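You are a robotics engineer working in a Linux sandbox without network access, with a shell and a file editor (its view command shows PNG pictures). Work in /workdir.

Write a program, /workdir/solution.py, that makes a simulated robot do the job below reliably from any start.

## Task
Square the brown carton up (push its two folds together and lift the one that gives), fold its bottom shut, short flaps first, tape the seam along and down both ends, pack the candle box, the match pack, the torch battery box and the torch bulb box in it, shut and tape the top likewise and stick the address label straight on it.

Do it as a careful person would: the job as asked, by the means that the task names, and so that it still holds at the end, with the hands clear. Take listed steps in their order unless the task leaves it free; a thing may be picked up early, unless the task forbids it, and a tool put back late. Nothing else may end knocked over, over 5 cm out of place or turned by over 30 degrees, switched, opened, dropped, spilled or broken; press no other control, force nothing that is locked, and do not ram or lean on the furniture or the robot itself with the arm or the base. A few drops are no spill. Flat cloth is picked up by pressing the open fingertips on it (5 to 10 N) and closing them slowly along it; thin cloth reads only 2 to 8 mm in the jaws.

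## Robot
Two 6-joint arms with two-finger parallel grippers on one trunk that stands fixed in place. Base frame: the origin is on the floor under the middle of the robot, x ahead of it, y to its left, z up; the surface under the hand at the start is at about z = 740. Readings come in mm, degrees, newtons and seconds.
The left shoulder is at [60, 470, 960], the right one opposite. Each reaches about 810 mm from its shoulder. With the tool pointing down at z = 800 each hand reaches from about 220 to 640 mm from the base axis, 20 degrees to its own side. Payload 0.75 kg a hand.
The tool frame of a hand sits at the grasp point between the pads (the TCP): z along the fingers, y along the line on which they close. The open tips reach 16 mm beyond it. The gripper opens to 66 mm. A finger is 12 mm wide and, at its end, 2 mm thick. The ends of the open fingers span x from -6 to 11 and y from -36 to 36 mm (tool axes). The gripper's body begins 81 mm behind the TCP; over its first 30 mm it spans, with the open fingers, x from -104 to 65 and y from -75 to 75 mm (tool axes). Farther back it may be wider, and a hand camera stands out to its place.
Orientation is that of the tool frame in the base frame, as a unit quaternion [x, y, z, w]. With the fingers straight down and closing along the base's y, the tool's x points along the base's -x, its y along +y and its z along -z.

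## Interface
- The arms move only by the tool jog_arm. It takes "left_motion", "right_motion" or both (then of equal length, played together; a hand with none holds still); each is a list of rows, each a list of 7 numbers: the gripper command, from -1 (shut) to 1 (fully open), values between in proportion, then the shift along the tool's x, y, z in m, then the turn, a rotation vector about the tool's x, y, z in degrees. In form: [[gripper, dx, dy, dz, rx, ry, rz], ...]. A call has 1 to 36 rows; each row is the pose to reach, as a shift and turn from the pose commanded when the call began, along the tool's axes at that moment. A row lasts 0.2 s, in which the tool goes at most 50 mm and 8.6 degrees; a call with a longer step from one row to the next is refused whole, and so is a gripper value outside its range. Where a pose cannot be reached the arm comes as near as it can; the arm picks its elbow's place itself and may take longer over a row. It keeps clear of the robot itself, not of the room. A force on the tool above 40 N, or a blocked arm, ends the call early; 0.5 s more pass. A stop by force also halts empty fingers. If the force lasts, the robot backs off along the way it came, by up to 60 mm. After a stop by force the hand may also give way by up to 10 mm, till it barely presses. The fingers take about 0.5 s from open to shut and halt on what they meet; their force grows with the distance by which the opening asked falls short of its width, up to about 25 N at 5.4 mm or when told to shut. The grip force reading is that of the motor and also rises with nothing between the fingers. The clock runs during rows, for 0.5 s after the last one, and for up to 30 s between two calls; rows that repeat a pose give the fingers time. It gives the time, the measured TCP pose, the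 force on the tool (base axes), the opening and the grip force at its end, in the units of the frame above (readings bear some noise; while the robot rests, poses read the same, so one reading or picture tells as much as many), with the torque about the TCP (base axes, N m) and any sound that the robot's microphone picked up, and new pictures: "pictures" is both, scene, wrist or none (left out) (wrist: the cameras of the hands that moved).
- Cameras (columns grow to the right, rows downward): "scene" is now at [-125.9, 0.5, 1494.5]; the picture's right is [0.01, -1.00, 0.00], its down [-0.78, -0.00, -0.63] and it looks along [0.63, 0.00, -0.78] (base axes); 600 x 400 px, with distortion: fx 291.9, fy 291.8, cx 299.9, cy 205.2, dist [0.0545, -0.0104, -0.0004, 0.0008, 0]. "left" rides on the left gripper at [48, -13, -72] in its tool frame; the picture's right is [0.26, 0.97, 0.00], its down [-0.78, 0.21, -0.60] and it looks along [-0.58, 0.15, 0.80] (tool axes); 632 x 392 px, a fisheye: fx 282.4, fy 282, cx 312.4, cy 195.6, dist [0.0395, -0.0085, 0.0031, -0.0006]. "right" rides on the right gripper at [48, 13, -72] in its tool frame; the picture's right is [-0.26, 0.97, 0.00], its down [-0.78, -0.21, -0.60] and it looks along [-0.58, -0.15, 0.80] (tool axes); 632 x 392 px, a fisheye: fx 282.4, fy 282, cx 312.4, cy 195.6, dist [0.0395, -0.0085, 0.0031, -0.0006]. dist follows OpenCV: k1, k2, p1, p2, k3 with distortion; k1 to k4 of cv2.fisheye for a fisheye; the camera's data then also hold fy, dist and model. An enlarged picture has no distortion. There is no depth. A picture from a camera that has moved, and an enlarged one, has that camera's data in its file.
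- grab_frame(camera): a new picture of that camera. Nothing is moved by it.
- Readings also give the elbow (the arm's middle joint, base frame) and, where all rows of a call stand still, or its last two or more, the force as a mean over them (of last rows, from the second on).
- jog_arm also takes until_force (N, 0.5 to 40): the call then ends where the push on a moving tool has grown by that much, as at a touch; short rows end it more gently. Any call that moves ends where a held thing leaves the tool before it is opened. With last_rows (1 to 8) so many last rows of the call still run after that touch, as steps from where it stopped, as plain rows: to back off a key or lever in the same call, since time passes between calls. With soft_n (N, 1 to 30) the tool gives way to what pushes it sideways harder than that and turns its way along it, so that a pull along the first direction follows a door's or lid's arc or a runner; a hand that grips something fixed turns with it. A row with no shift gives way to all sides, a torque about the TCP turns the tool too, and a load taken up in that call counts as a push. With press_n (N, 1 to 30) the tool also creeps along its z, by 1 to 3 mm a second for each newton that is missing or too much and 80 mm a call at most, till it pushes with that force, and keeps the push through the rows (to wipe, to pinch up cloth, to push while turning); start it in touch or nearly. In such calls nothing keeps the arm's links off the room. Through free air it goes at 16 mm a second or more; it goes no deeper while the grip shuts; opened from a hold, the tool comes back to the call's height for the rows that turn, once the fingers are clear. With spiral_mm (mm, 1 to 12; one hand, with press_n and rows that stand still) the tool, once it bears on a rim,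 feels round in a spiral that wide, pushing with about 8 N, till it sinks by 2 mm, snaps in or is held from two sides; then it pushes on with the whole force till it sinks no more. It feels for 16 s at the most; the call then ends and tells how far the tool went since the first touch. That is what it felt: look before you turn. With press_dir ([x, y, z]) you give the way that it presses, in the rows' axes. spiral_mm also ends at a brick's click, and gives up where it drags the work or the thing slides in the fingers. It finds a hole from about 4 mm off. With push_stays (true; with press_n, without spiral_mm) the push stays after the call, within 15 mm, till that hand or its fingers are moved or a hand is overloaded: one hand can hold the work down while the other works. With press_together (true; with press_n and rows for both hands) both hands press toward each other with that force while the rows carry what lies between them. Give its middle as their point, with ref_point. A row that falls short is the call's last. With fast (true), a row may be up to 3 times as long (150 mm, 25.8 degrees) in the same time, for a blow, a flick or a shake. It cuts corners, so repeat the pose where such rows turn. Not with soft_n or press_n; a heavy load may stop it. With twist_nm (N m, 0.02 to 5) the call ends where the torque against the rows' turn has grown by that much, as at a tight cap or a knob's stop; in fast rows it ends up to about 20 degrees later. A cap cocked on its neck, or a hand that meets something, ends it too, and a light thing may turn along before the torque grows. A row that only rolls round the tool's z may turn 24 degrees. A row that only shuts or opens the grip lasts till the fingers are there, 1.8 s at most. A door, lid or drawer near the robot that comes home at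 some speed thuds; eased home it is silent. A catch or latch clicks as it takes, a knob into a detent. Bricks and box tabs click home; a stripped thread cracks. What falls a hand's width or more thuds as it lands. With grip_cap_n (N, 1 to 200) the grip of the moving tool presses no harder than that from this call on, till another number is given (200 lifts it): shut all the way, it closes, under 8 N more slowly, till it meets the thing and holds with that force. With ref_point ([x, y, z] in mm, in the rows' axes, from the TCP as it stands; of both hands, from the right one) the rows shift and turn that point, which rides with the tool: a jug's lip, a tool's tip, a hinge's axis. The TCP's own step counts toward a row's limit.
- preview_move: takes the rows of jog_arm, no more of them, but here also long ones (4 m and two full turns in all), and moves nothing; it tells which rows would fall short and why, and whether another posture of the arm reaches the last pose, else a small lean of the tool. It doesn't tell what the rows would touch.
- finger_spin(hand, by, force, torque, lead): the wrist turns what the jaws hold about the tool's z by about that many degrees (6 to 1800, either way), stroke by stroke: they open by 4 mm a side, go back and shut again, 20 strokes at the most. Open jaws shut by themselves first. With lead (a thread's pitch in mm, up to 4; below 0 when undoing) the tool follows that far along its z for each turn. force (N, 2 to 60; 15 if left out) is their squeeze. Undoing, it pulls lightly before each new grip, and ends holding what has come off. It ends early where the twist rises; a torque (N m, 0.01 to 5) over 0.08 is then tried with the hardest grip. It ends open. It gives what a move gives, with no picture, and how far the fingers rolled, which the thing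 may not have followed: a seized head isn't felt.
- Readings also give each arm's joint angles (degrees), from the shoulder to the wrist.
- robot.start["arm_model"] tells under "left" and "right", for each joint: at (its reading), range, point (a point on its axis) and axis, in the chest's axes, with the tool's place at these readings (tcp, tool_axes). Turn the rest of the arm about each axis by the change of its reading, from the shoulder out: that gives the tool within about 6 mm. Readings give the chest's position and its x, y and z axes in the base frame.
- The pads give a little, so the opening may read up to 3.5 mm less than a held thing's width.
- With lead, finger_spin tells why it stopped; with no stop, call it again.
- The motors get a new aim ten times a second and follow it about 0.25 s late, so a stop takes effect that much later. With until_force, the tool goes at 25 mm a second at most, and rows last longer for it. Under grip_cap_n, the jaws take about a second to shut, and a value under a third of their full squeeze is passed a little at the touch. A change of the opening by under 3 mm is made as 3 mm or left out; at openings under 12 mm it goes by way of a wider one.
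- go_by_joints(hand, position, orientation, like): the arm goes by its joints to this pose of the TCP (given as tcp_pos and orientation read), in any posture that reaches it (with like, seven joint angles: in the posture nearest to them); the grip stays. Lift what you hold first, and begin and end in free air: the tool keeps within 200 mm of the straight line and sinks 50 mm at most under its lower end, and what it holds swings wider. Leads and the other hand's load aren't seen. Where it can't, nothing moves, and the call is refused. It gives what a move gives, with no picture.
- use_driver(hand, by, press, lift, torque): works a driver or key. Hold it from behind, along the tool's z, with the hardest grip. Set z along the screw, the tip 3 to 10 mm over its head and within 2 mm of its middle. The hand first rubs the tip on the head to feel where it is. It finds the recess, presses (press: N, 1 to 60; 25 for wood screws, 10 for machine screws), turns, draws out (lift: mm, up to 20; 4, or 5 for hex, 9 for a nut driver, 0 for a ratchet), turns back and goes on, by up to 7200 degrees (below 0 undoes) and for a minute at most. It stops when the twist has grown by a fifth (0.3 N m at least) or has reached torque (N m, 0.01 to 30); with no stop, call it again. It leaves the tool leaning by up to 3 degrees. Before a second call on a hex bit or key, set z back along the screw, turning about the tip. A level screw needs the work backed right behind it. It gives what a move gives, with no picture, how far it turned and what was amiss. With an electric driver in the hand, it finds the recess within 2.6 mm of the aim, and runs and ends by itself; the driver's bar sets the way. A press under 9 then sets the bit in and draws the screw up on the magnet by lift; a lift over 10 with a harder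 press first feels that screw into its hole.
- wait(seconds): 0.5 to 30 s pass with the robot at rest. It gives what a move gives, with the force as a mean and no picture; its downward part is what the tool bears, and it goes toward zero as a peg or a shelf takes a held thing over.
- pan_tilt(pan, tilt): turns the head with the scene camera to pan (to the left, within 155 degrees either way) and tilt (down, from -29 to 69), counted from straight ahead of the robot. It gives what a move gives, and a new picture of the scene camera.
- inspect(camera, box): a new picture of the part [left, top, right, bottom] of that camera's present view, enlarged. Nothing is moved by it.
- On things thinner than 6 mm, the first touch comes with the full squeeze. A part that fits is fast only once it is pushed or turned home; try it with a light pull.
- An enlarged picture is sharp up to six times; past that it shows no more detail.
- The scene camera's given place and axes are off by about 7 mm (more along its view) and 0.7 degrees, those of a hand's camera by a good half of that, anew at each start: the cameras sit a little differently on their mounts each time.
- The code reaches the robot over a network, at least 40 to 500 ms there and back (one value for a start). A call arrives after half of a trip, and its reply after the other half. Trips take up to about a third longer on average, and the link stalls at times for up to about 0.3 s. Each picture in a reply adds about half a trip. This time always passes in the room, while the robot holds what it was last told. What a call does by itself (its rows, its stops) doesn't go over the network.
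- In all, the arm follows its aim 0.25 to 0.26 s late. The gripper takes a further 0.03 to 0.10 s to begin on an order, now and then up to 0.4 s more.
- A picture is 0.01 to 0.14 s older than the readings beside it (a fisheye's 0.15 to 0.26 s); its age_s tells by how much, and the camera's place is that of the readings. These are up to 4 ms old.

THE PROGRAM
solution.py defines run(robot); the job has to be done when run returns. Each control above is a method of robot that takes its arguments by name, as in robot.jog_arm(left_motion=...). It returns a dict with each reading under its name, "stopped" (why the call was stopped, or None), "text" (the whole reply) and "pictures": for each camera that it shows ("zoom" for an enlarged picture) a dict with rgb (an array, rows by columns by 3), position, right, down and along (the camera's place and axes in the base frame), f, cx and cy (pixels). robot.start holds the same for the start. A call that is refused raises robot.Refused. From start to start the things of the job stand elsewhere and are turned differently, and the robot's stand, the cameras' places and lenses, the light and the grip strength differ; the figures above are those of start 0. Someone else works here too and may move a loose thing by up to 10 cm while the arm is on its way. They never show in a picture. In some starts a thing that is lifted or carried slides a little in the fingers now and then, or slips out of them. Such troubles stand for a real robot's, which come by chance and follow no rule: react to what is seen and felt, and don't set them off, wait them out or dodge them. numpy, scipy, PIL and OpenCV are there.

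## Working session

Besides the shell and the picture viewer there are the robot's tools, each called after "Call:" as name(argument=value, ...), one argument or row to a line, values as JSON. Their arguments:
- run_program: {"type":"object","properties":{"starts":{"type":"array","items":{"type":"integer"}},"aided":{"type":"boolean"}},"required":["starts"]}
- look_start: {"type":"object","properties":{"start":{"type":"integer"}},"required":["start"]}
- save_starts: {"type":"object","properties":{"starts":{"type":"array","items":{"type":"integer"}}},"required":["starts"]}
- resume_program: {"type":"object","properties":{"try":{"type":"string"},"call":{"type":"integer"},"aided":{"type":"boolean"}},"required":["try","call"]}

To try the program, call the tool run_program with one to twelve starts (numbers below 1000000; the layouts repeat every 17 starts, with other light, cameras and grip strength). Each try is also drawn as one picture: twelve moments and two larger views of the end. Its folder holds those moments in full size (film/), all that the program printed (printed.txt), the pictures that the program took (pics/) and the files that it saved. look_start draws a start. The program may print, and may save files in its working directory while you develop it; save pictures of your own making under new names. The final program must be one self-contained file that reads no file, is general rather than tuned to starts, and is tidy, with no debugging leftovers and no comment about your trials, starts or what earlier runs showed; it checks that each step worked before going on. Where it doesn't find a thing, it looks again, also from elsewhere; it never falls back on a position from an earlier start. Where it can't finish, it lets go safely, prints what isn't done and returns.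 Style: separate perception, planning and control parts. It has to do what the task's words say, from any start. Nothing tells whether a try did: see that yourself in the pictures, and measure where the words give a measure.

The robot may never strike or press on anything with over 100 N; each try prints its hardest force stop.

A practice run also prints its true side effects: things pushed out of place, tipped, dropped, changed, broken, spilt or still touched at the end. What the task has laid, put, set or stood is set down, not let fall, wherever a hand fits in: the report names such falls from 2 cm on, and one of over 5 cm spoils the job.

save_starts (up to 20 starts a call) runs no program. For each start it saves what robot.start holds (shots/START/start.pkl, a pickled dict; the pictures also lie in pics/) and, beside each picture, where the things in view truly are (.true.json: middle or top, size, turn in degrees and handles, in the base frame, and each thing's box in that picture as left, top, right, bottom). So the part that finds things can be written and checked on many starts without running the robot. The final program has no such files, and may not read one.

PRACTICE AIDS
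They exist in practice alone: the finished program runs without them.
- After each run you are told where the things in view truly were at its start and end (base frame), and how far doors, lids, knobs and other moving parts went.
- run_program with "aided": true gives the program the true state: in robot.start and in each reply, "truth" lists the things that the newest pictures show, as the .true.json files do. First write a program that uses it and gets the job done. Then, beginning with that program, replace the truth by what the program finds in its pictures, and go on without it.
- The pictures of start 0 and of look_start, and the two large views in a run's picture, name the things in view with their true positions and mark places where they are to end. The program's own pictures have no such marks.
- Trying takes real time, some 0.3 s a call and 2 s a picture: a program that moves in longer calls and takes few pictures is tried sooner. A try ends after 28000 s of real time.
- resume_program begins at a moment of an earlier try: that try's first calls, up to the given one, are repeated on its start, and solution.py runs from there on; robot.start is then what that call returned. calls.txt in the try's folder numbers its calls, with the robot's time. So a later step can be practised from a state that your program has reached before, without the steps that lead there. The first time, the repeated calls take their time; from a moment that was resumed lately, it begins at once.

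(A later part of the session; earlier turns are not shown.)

```bash
cd /workdir && cat src/00_base.py src/10_arm.py src/20_control.py
```

```text
"""Squares a flat carton up, tapes its bottom, packs four boxes, tapes its top and labels it.

Lengths are in mm and angles in degrees, in the robot's base frame.
Parts: geometry, arm model, control, perception, planning, the steps of the job.
"""
from itertools import product

import cv2
import numpy as np
from scipy.optimize import least_squares
from scipy.spatial.transform import Rotation


class Failed(Exception):
    """A step did not work."""


# ------------------------------------------------------------------ geometry

def vec(*values):
    return np.array(values, float)


X, Y, Z = np.eye(3)
TIP = vec(2.5, 0, 16)       # between the fingertips, in the tool's axes


def unit(v):
    return np.asarray(v, float) / np.linalg.norm(v)


def rot(axis, angle):
    return cv2.Rodrigues(unit(axis) * np.radians(angle))[0]


def rotvec(R):
    return Rotation.from_matrix(R).as_rotvec(degrees=True)


def sin(angle):
    return np.sin(np.radians(angle))


def cos(angle):
    return np.cos(np.radians(angle))


def wrap(angle, period=360):
    return (angle + period / 2) % period - period / 2


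def heading(azimuth):
    return vec(cos(azimuth), sin(azimuth), 0)


def azimuth(v):
    return np.degrees(np.arctan2(v[1], v[0]))


def tilt(towards, lean, roll=0):
    """Tool axes: fingers down, then leaning to point towards an azimuth; at roll 0 the jaws are level."""
    return rot(Z, towards) @ rot(Y, -lean) @ np.diag([-1., 1, -1]) @ rot(Z, roll)


def by_tip(point, R, offset=TIP):
    """Tool pose that puts the fingertips (or another point of the tool) at a point."""
    return point - R @ offset, R


def shifted(pose, shift):
    return (pose[0] + shift,) + tuple(pose[1:])


def turned(pose, pivot, R):
    return pivot + R @ (pose[0] - pivot), R @ pose[1]


# ----------------------------------------------------------------- arm model

SHOULDER = {'left': vec(60, 470, 960), 'right': vec(60, -470, 960)}
MIRROR = {'left': vec(-1, 1, 1, -1, 1, -1), 'right': np.ones(6)}
UPPER_ARM, FOREARM, HAND, CRANK = 305.85, 300., 199.7, 11.22
LOWEST = vec(-175, -104, 20, -175, -105, -175)
HIGHEST = vec(175, 70, 178, 175, 126, 175)
STIFFNESS = vec(65, 400, 340, 16, 56, 16)      # N m for a radian between command and joint


def forward(side, q):
    """Tool pose at these joint angles."""
    q = q * MIRROR[side]
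    waist = rot(Z, q[0])
    forearm = waist @ rot(Y, q[1] + q[2])
    R = forearm @ rot(Z, q[3]) @ rot(Y, q[4]) @ rot(Z, q[5])
    elbow = SHOULDER[side] + waist @ rot(Y, q[1] + CRANK) @ Z * UPPER_ARM
    return elbow + forearm[:, 2] * FOREARM + R[:, 2] * HAND, R


def postures(side, pose):
    """Joint angles of the two wrist postures that give a pose; a pose too far off is taken at full stretch."""
    d = pose[0] - HAND * pose[1][:, 2] - SHOULDER[side]
    c = (d @ d - UPPER_ARM ** 2 - FOREARM ** 2) / (2 * UPPER_ARM * FOREARM)
    bend = np.degrees(np.arccos(np.clip(c, -1, 1)))
    lift = np.degrees(np.arctan2(np.hypot(d[0], d[1]), d[2])
                      - np.arctan2(FOREARM * sin(bend), UPPER_ARM + FOREARM * cos(bend)))
    W = (rot(Z, azimuth(d)) @ rot(Y, lift + bend)).T @ pose[1]
    q = vec(azimuth(d), lift - CRANK, bend + CRANK, azimuth(W[:, 2]),
            np.degrees(np.arccos(np.clip(W[2, 2], -1, 1))), azimuth([-W[2, 0], W[2, 1]]))
    flipped = q * (1, 1, 1, 1, -1, 1) + (0, 0, 0, 180, 0, 180)
    return [wrap(x) * MIRROR[side] for x in (q, flipped)]


def inverse(side, pose, near):
    """Joint angles for a pose that follow on from the given ones."""
    return min((near + wrap(q - near) for q in postures(side, pose)), key=lambda q: abs(q - near).sum())


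def margin(q):
    """How far the joints are from their ends."""
    return min((q - LOWEST).min(), (HIGHEST - q).min())


def trailing(q, sliding):
    """How far the joints trail their command, from friction (sliding: -1 to 1 a joint) and gravity."""
    elbow = UPPER_ARM * sin(q[1] + CRANK)
    load = (2.26 * elbow + 1.35 * FOREARM * sin(q[1] + q[2])
            + 90 * (sin(q[1] + q[2]) * cos(q[4]) + cos(q[1] + q[2]) * sin(q[4]) * cos(q[3]))) / 1000
    friction = vec(.17, .25 + .7 * abs(load), .45, .18, .2, .17)
    return sliding * friction + vec(0, -1.23 * load, -.5, 0, 0, 0)


def giving(side, q, force, offset):
    """How far the command must lead the joints for a point of the tool to push with a force."""
    def point(angles):
        p, R = forward(side, angles)
        return p + R @ offset
    levers = np.array([point(q + nudge) - point(q) for nudge in np.eye(6) * .01]) / np.radians(.01)
    return np.degrees(levers @ force / 1000 / STIFFNESS)


# ------------------------------------------------------------------- control

ROWS_PER_CALL, ROW_MM, ROW_DEGREES = 36, 48, 8.3
PARKED = {'left': (vec(340, 400, 1040), tilt(-20, 25)), 'right': (vec(340, -520, 1040), tilt(10, 25))}


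def blend(a, b, share):
    """The pose a share of the way from a to b."""
    turn = Rotation.from_rotvec(rotvec(a[1].T @ b[1]) * share, degrees=True).as_matrix()
    return a[0] + (b[0] - a[0]) * share, a[1] @ turn


def steps_between(a, b, mm, degrees):
    return max(1, int(np.ceil(max(np.linalg.norm(b[0] - a[0]) / mm,
                                  np.linalg.norm(rotvec(a[1].T @ b[1])) / degrees) - 1e-6)))


class Arm:
    """One arm: where it is read to be (reading) and truly is (pose), where it is meant to be (goal)
    and what it was last told (order)."""

    def __init__(self, side, reply):
        self.side = side
        self.offsets = np.zeros(6)      # true joint angles less their readings
        self.read(reply)
        self.sliding, self.trim = np.zeros(6), np.zeros(6)
        self.goal = self.pose
        self.order = forward(side, self.q + trailing(self.q, self.sliding))
        self.grip = 1. if self.width > 60 else -1.
        self.push = None        # (force, point of the tool) to keep up while moving in contact

    def read(self, reply):
        get = lambda name: np.array(reply[f'{self.side}_{name}'], float)
        self.reading = get('tcp_pos'), Rotation.from_quat(get('orientation')).as_matrix()
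        self.q = inverse(self.side, self.reading, np.delete(get('joint angles'), 2)) + self.offsets
        self.pose = forward(self.side, self.q)
        self.force, self.width = get('force'), float(get('width'))

    def correct(self, offsets):
        self.offsets, self.q = self.offsets + offsets, self.q + offsets
        self.goal = self.pose = forward(self.side, self.q)

    def point(self, offset=TIP):
        """Where the fingertips, or another point of the tool, are."""
        return self.pose[0] + self.pose[1] @ offset

    def error(self):
        return self.pose[0] - self.goal[0]

    def orders(self, poses):
        """Commands that make the joints, which trail them, pass through these poses."""
        q, result = inverse(self.side, self.goal, self.q), []
        for pose in poses:
            before, q = q, inverse(self.side, pose, q)
            self.sliding = np.clip(self.sliding + (q - before) / .15, -1, 1)
            led = q - self.offsets + trailing(q, self.sliding) + self.trim
            if self.push:
                led += giving(self.side, q, *self.push)
            led[2] = max(led[2], LOWEST[2] - 2)
            result.append(forward(self.side, led))
        return result

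    def learn(self):
        """After a move through free air: takes what is left of the error into the trim."""
        miss = inverse(self.side, self.goal, self.q) - self.q
        if abs(self.q[4]) < 15:
            miss[[3, 5]] = 0
        self.trim = np.clip(self.trim + .6 * miss, -1.5, 1.5)

    def rest(self):
        """The robot has made the measured pose its command."""
        self.goal, self.order = self.pose, self.reading
        self.sliding = np.zeros(6)

    def swing(self, pose, start=None, count=12):
        """Poses along a straight line to a pose, with the wrist joints turning evenly."""
        q0 = self.q if start is None else start
        q1, p0 = postures(self.side, pose)[0], forward(self.side, q0)[0]
        return [(p0 + (pose[0] - p0) * k, forward(self.side, q0 + (q1 - q0) * k)[1])
                for k in np.linspace(0, 1, count + 1)[1:]]


class Control:
    """Moves both arms along paths. A waypoint is (position, axes) or (position, axes, grip)."""

    def __init__(self, robot):
        self.robot = robot
        self.left, self.right = Arm('left', robot.start), Arm('right', robot.start)

    def other(self, arm):
        return self.right if arm is self.left else self.left

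    def call(self, name, **arguments):
        reply = getattr(self.robot, name)(**arguments)
        self.left.read(reply)
        self.right.read(reply)
        return reply

    def send(self, rows, **options):
        """Sends commanded poses, {arm: [(position, axes, grip)]}; returns why they were cut short, or None."""
        count = len(next(iter(rows.values())))
        for first in range(0, count, ROWS_PER_CALL):
            motions = {}
            for arm, poses in rows.items():
                p0, R0 = arm.order
                motions[arm.side + '_motion'] = [
                    [float(x) for x in (grip, *(R0.T @ (p - p0) / 1000), *rotvec(R0.T @ R))]
                    for p, R, grip in poses[first:first + ROWS_PER_CALL]]
            reply = self.call('jog_arm', **motions, pictures='none', **options)
            for arm, poses in rows.items():
                *arm.order, arm.grip = poses[first:first + ROWS_PER_CALL][-1]
            cut = reply['stopped'] or ('out of reach' if 'short by' in reply['text'] else None)
            if cut or 'press_n' in options:
                for arm in rows:
                    arm.rest()
            if cut:
                return cut
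        return None

    @staticmethod
    def sample(paths, starts, mm, degrees):
        """Divides paths of equally many waypoints into steps that the arms take together."""
        result, now = {arm: [] for arm in paths}, {arm: (*starts[arm], arm.grip) for arm in paths}
        for waypoints in zip(*paths.values()):
            count = max(steps_between(now[arm], to, mm, degrees) for arm, to in zip(paths, waypoints))
            for arm, to in zip(paths, waypoints):
                grip = to[2] if len(to) > 2 else now[arm][2]
                result[arm] += [(*blend(now[arm], to, (k + 1) / count), grip) for k in range(count)]
                now[arm] = (to[0], to[1], grip)
        return result

    def move(self, paths, speed=25, turn=6, free=True, pause=0, **options):
        """Follows {arm: waypoints} at so many mm and degrees a row. In free air (free) the arms' trim
        is learnt; otherwise it is kept, and a goal inside a thing presses on it like a spring."""
        if free:
            for arm in paths:
                arm.goal, arm.push = arm.pose, None
        wanted = self.sample(paths, {arm: arm.goal for arm in paths}, speed, turn)
        orders = {arm: [(*order, step[2]) for order, step in zip(arm.orders(steps), steps)]
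                  for arm, steps in wanted.items()}
        rows = self.sample(orders, {arm: arm.order for arm in paths}, ROW_MM, ROW_DEGREES)
        for arm, steps in wanted.items():
            arm.goal = steps[-1][:2]
        cut = self.send({arm: poses + poses[-1:] * pause for arm, poses in rows.items()}, **options)
        if free and not cut:
            for arm in paths:
                arm.learn()
        return cut

    def reach(self, paths, within=2.5, **options):
        """Moves through free air and corrects until the arms are read to be at the last waypoints."""
        for attempt in range(4):
            cut = self.move(paths, **options)
            paths = {arm: path[-1:] for arm, path in paths.items()}
            miss = max(np.linalg.norm(arm.pose[0] - path[0][0]) for arm, path in paths.items())
            if cut or miss < within or (attempt == 0 and miss > 35):
                break
        if miss > within + 12:
            raise Failed(f'an arm stayed {miss:.0f} mm off its place ({cut})')

    def go(self, paths, **options):
        """A move that must not be cut short."""
        cut = self.move(paths, **options)
        if cut:
            raise Failed(f'a move was cut short: {cut}')

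    def travel(self, arm, pose, height, grip=None):
        """Rises to a height, swings over and comes down to a pose, unless the hand is about there."""
        grip = arm.grip if grip is None else grip
        if steps_between(arm.pose, pose, 25, 15) == 1:
            return self.go({arm: [(*pose[:2], grip)]})
        raised = lambda to: shifted(to, Z * max(0, height - to[0][2]))
        over = arm.swing(raised(pose), start=inverse(arm.side, raised(arm.pose), arm.q))
        return self.go({arm: [raised(arm.pose), *[(*step, grip) for step in over], pose[:2]]}, speed=35, turn=8)

    @staticmethod
    def is_parked(arm):
        return np.linalg.norm(arm.pose[0] - PARKED[arm.side][0]) < 30

    def park(self, *arms, height=1040):
        """Takes hands out of the way and out of the head camera's view."""
        for arm in arms:
            if not self.is_parked(arm):
                self.travel(arm, PARKED[arm.side], height)

    def lift_off(self, arm, by):
        """Ends a push and withdraws."""
        arm.rest()
        self.go({arm: [shifted(arm.pose, by)]}, speed=15)

    def track(self, paths, lead=16, **options):
        """Follows waypoints against a load: what an arm lags at one is added to the next, up to the lead."""
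        for waypoints in zip(*paths.values()):
            cut = self.move({arm: [shifted(to, np.clip(-arm.error(), -lead, lead))]
                             for arm, to in zip(paths, waypoints)}, free=False, **options)
            if cut:
                raise Failed(f'a push was cut short: {cut}')

    def shift(self, arm, by, **options):
        return self.move({arm: [shifted(arm.goal, by)]}, **options)

    def grip(self, arm, value, rows=3, **options):
        return self.send({arm: [(*arm.order, value)] * rows}, **options)

    def press(self, arm, direction, force, rows=10, **options):
        """Lets the robot creep along a direction until it pushes with this force."""
        way = [float(x) for x in arm.order[1].T @ unit(direction)]
        return self.send({arm: [(*arm.order, arm.grip)] * rows}, press_n=force, press_dir=way, **options)

    def pinch(self, arm):
        """Shuts the jaws; returns whether they hold card."""
        self.grip(arm, -1, 5)
        return 1 < arm.width < 9

    def creep(self, arm, direction, limit, offset=TIP, step=3, stall=4.5):
        """Steps along a direction until a point of the tool lags its goal; returns whether it did."""
        lag, before = 0, arm.point(offset) @ direction
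        for _ in range(int((limit + stall) / step) + 1):
            if self.shift(arm, direction * step, free=False):
                return True
            now = arm.point(offset) @ direction
            lag, before = max(0, lag + .87 * step - (now - before)), now
            if lag > stall:
                return True
        return False
```

```bash
cd /workdir && cat src/30_things.py src/32_fit.py src/33_calibrate.py
```

```text
# -------------------------------------------------------------------- things

TABLE = 740.
FLAP = 80.                          # from a flap's crease to its edge
HALF_LONG, HALF_WIDE = 117., 82.    # from the carton's middle to the creases of its short and long flaps
BOTTOM_UP, UPRIGHT = 182., 103.     # height of the upper long creases when it stands on its flaps or its bottom
WALLS = {'left': (-1, 0), 'right': (1, 0), 'near': (0, -1), 'far': (0, 1)}
TUBE = 262.                         # length of the squared carton with its flaps


class Frame:
    """A place on the table with a turn: s runs along e1, t along e2, which a carton's skew turns towards e1."""

    def __init__(self, centre, yaw, skew=0.):
        self.centre, self.yaw, self.skew = vec(centre[0], centre[1], TABLE), yaw, skew
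        self.e1, self.e2 = heading(yaw), heading(yaw + 90 - skew)

    def at(self, s, t, height=0):
        return self.centre + s * self.e1 + t * self.e2 + height * Z

    def local(self, point):
        d = point - self.centre
        return vec(d @ self.e1, d @ self.e2, d[2])

    def crease(self, side, height):
        """For a standing carton: the middle of a wall's upper crease, and the ways out of and along that wall."""
        s, t = WALLS[side]
        along = self.e2 if s else self.e1
        out = np.cross(along, Z) * (s - t)
        return self.at(s * HALF_LONG, t * HALF_WIDE, height - 4 * abs(s)), out, along

    def is_near(self, other, mm, degrees):
        return np.linalg.norm(self.centre - other.centre) < mm and abs(wrap(self.yaw - other.yaw)) < degrees

    def towards(self, other, share):
        return Frame(self.centre + (other.centre - self.centre) * share, self.yaw + (other.yaw - self.yaw) * share)


def on_flap(hinge, out, angle, radius, off=0):
    """A point beside a flap that is folded inward from upright by an angle; off counts from its outer face."""
    return hinge + radius * (Z * cos(angle) - out * sin(angle)) + off * (out * cos(angle) + Z * sin(angle))


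LABEL = 76, 114, 75                 # its sides, and how high it lies on the feeder
BOXES = {'candle box': (50, 115, 36), 'torch bulb box': (40, 70, 34),
         'match pack': (52, 74, 30), 'torch battery box': (54, 60, 31)}


class Block:
    """An upright cuboid on the table: its frame and its size along e1, e2 and up."""

    def __init__(self, frame, size):
        self.frame, self.size = frame, vec(*size)

    def distance(self, points):
        """How far the nearest of these points is outside it."""
        d = points - self.frame.centre
        return np.max([abs(d @ self.frame.e1) - self.size[0] / 2, abs(d @ self.frame.e2) - self.size[1] / 2,
                       d[:, 2] - self.size[2]], axis=0).min()

    def corners(self, base=0):
        return np.array([self.frame.at(s * self.size[0], t * self.size[1], height)
                         for s, t, height in product((-.5, .5), (-.5, .5), (base, self.size[2]))])

    def outline(self):
        return np.array([self.frame.at(s * self.size[0], t * self.size[1])
                         for s in np.linspace(-.5, .5, 5) for t in np.linspace(-.5, .5, 5)])

    def gap(self, other):
        return min(self.distance(other.outline()), other.distance(self.outline()))


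BASE_PLATE = Block(Frame((-135, 0), 0), (600, 1600, 93))



# ------------------------------------------------ perception: fitting shapes

TABLE_TINT = vec(-.22, -.24)        # log(red / green), log(blue / green) of the table in white light
TINTS = {'blue': ((-9, -.3), (.12, 9)), 'green': ((-9, -.45), (-9, -.3)), 'red': ((.75, 9), (-.9, .4)),
         'yellow': ((-.05, .4), (-9, -1.1)), 'orange': ((.28, .75), (-9, -.8))}


class Camera:
    """The head camera as a picture's data give it, put right by the error of its mount."""

    def __init__(self, picture, mount):
        self.data = {name: value for name, value in picture.items() if name != 'rgb'}
        self.focus, self.middle = picture['f'], vec(picture['cx'], picture['cy'])
        self.place(mount)

    def place(self, mount):
        """The mount's error is a turn and a shift in the camera's own axes."""
        axes = np.column_stack([self.data[name] for name in ('right', 'down', 'along')])
        self.origin = self.data['position'] + axes @ mount[3:]
        self.axes = axes @ Rotation.from_rotvec(mount[:3], degrees=True).as_matrix()

    def project(self, points):
        d = (points - self.origin) @ self.axes
        flat = d[..., :2] / d[..., 2:]
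        if 'dist' in self.data:
            square = (flat ** 2).sum(axis=-1, keepdims=True).clip(max=2)
            flat = flat * (1 + self.data['dist'][0] * square + self.data['dist'][1] * square ** 2)
        return self.middle + self.focus * flat

    def on_level(self, pixels, height):
        """The points at a height above the table that pixels of an enlarged picture show."""
        rays = np.insert((pixels - self.middle) / self.focus, 2, 1, axis=-1) @ self.axes.T
        return self.origin + rays * (TABLE + height - self.origin[2]) / rays[..., 2:]

    def pixels_per_mm(self, point):
        return self.focus / ((point - self.origin) @ self.axes[:, 2])


class View(Camera):
    """An enlarged picture, freed of its colour cast."""

    def __init__(self, picture, mount, white):
        super().__init__(picture, mount)
        self.rgb = (cv2.GaussianBlur(np.float32(picture['rgb']), (0, 0), .9) + 1) / np.float32(white)
        self.red, self.blue = (np.log(self.rgb[..., channel] / self.rgb[..., 1]) for channel in (0, 2))
        self.light = self.rgb.max(axis=2)               # 1 on the table
        self.colourful = self.light - self.rgb.min(axis=2)

    def tinted(self, red, blue):
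        return (red[0] < self.red) & (self.red < red[1]) & (blue[0] < self.blue) & (self.blue < blue[1])

    def coloured(self, *names):
        return np.any([self.tinted(*TINTS[name]) for name in names], axis=0) & (self.colourful > .13)

    def table(self):
        return self.tinted((-.38, -.05), (-.42, -.12)) & (self.colourful > .05)

    def card(self):
        return self.tinted((.02, .5), (-.8, -.24)) & (self.red + self.blue < 0) & (self.colourful > .1)

    def white(self):
        return self.tinted((-.12, .12), (-.22, .15)) & (self.light > .85)

    def grey(self):
        """The robot and the label feeder."""
        return (self.colourful < .1) & (self.light < .85)

    def cover(self, bodies):
        """The pixels that convex bodies, each given by its corners, cover."""
        mask = np.zeros(self.light.shape, np.uint8)
        for body in bodies:
            cv2.fillConvexPoly(mask, cv2.convexHull(np.int32(self.project(body) * 16)), 1, shift=4)
        return mask

    def outline(self, bodies, spacing=4):
        """Points of the bodies' joint outline, as weights of their corners, and the outward normals there."""
        corners = self.project(np.vstack(bodies))
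        weights, normals, first, single = [], [], 0, np.eye(len(corners))
        for body in bodies:
            hull = cv2.convexHull(np.float32(corners[first:first + len(body)]), returnPoints=False)[:, 0] + first
            first += len(body)
            for a, b in zip(hull, np.roll(hull, -1)):
                edge = corners[b] - corners[a]
                count = int(np.linalg.norm(edge) / spacing + .7)
                shares = (np.arange(count) + .5) / max(count, 1)
                weights += list(np.outer(1 - shares, single[a]) + np.outer(shares, single[b]))
                normals += [unit((edge[1], -edge[0]))] * count if count else []
        weights, normals = np.array(weights), np.array(normals)
        free = across(1 - self.cover(bodies), weights @ corners, normals, vec(2, 5)).min(axis=1) > .9
        return weights[free], normals[free]


def across(image, pixels, normals, steps):
    """The image's values along short lines through these pixels."""
    at = np.float32(pixels[:, None] + normals[:, None] * steps[:, None])
    return cv2.remap(np.float32(image), at[..., 0], at[..., 1], cv2.INTER_LINEAR)


class Fit:
    """Fits a shape, a function from numbers to convex bodies, to a picture. Of its pixels some show the
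    thing's colours (inside), some what can only lie behind it (outside); the rest may hide it."""

    def __init__(self, view, shape, inside, outside):
        self.view, self.shape = view, shape
        self.inside, self.outside = np.float32(inside), np.float32(outside & ~inside)

    def slide(self, values):
        """The shift in pixels at which the shape covers the thing best, and how many pixels speak for it."""
        mask = self.view.cover(self.shape(values))
        wider = cv2.dilate(mask, np.ones((13, 13)))
        left, top, width, height = cv2.boundingRect(wider)
        if not width:
            return np.zeros(2), -np.inf
        stencil = np.float32(2. * mask - wider)[top:top + height, left:left + width]
        gain = np.pad(self.inside - self.outside, 60)
        _, best, _, corner = cv2.minMaxLoc(cv2.matchTemplate(gain, stencil, cv2.TM_CCORR))
        return vec(*corner) - 60 - (left, top), best

    def edges(self, pixels, normals, reach):
        """How far along each normal the thing's edge lies, and whether there is one."""
        steps = np.arange(-reach - 4, reach + 5.)
        inner, outer = (cv2.blur(across(image, pixels, normals, steps), (3, 1)) for image in (self.inside, self.outside))
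        strength = inner[:, 2:-6] * outer[:, 6:-2]
        best = np.argmax(strength * (1 - .3 * abs(steps[4:-4]) / reach), axis=1)
        near = strength ** 4 * (abs(np.arange(strength.shape[1]) - best[:, None]) <= 2) + 1e-12
        return near @ steps[4:-4] / near.sum(axis=1), strength.max(axis=1) > .35

    def refine(self, values, spread, reaches=(24, 24, 12, 12, 6, 4)):
        """Draws the outline onto the edges; spread tells how far each number may be off."""
        start = values = vec(*values)
        spread = vec(*spread)
        corners = lambda at: self.view.project(np.vstack(self.shape(at)))
        for reach in reaches:
            weights, normals = self.view.outline(self.shape(values))
            if not len(normals):
                break
            here = corners(values)
            gaps, found = self.edges(weights @ here, normals, reach)
            slopes = np.column_stack([((weights @ (corners(values + nudge) - here)) * normals).sum(axis=1) * 100
                                      for nudge in np.diag(spread) / 100])
            step = np.zeros(len(values))
            for _ in range(4):
                trust = found / (1 + ((gaps - slopes @ step) / (reach / 3)) ** 2) / 20
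                step = np.linalg.solve(slopes.T * trust @ slopes + np.eye(len(step)),
                                       slopes.T @ (trust * gaps) + (start - values) / spread)
            values = values + step * spread
        return values

    def quality(self, values):
        """The share of the outline that lies on an edge, and the share of the shape that shows its background."""
        bodies = self.shape(values)
        weights, normals = self.view.outline(bodies)
        if not len(normals):
            return 0., 1.
        gaps, found = self.edges(weights @ self.view.project(np.vstack(bodies)), normals, 5)
        return np.mean(found & (abs(gaps) < 3.5)), self.outside[self.view.cover(bodies) > 0].mean()


# --------------------------------------------------- perception: calibration

FINGER_END = np.array([(x, y, z) for z, xs, ys in ((15, (-1, 8), (33, 34.8)), (-10, (-10, 12), (35.5, 45)))
                       for x in xs for y in ys])


def finger_ends(pose):
    return [pose[0] + (FINGER_END * (1, sign, 1)) @ pose[1].T for sign in (-1, 1)]


def end_of(mask, direction, depth):
    """The middle and the number of a mask's last pixels in a direction."""
    pixels = np.argwhere(mask)[:, ::-1]
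    along = pixels @ direction
    last = pixels[along > along.max() - depth]
    return last.mean(axis=0), len(last)


def find_fingertips(view, pose):
    """Pixels of the open fingers' tips, {finger: pixel}, for those that stand out against their background."""
    grey, fingers, scale = view.grey(), finger_ends(pose), view.pixels_per_mm(pose[0])
    shift, _ = Fit(view, lambda _: fingers, grey, ~grey).slide(None)
    found = {}
    for index, finger in enumerate(fingers):
        finger = finger + view.axes[:, :2] @ shift / scale
        tip, model = view.project(finger[:4].mean(axis=0)), view.cover([finger]) > 0
        direction = unit(tip - view.project(finger[4:].mean(axis=0)))
        window = cv2.circle(np.zeros(grey.shape, np.uint8), np.int32(tip), int(20 * scale), 1, -1)
        _, parts = cv2.connectedComponents(window * grey, connectivity=4)
        touched = parts[model & (parts > 0)]
        if len(touched) < 50 or min(*tip, *(grey.shape[::-1] - tip)) < 12 * scale:
            continue
        seen = parts == np.bincount(touched).argmax()
        miss = end_of(seen, direction, 4 * scale)[0] - end_of(model, direction, 4 * scale)[0]
        bulk = end_of(seen, direction, 10 * scale)[1] / end_of(model, direction, 10 * scale)[1]
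        if np.linalg.norm(miss) < 10 * scale and .55 < bulk < 1.6:
            found[index] = tip + miss
    return found


def solve_calibration(sightings):
    """The camera's mount error and both arms' joint offsets that explain where the fingertips were seen.
    A sighting is (view, side, joint angles, finger, pixel). Also returns the misses that remain, in mm."""
    spread = np.r_[[.7] * 3, [9] * 3, [.6, .35, .35, 1.5, 1, 1.5] * 2]

    def misses(values):
        result = []
        for view, side, q, finger, pixel in sightings:
            view.place(values[:6])
            tip = finger_ends(forward(side, q + (values[6:12] if side == 'left' else values[12:])))[finger][:4].mean(axis=0)
            result.append((view.project(tip) - pixel) / view.pixels_per_mm(tip))
        return np.array(result)

    values = least_squares(lambda values: np.r_[misses(values).ravel() / .7, values / spread],
                           np.zeros(18), loss='soft_l1', f_scale=1.5).x
    return values[:6], {'left': values[6:12], 'right': values[12:]}, np.linalg.norm(misses(values), axis=1)
```

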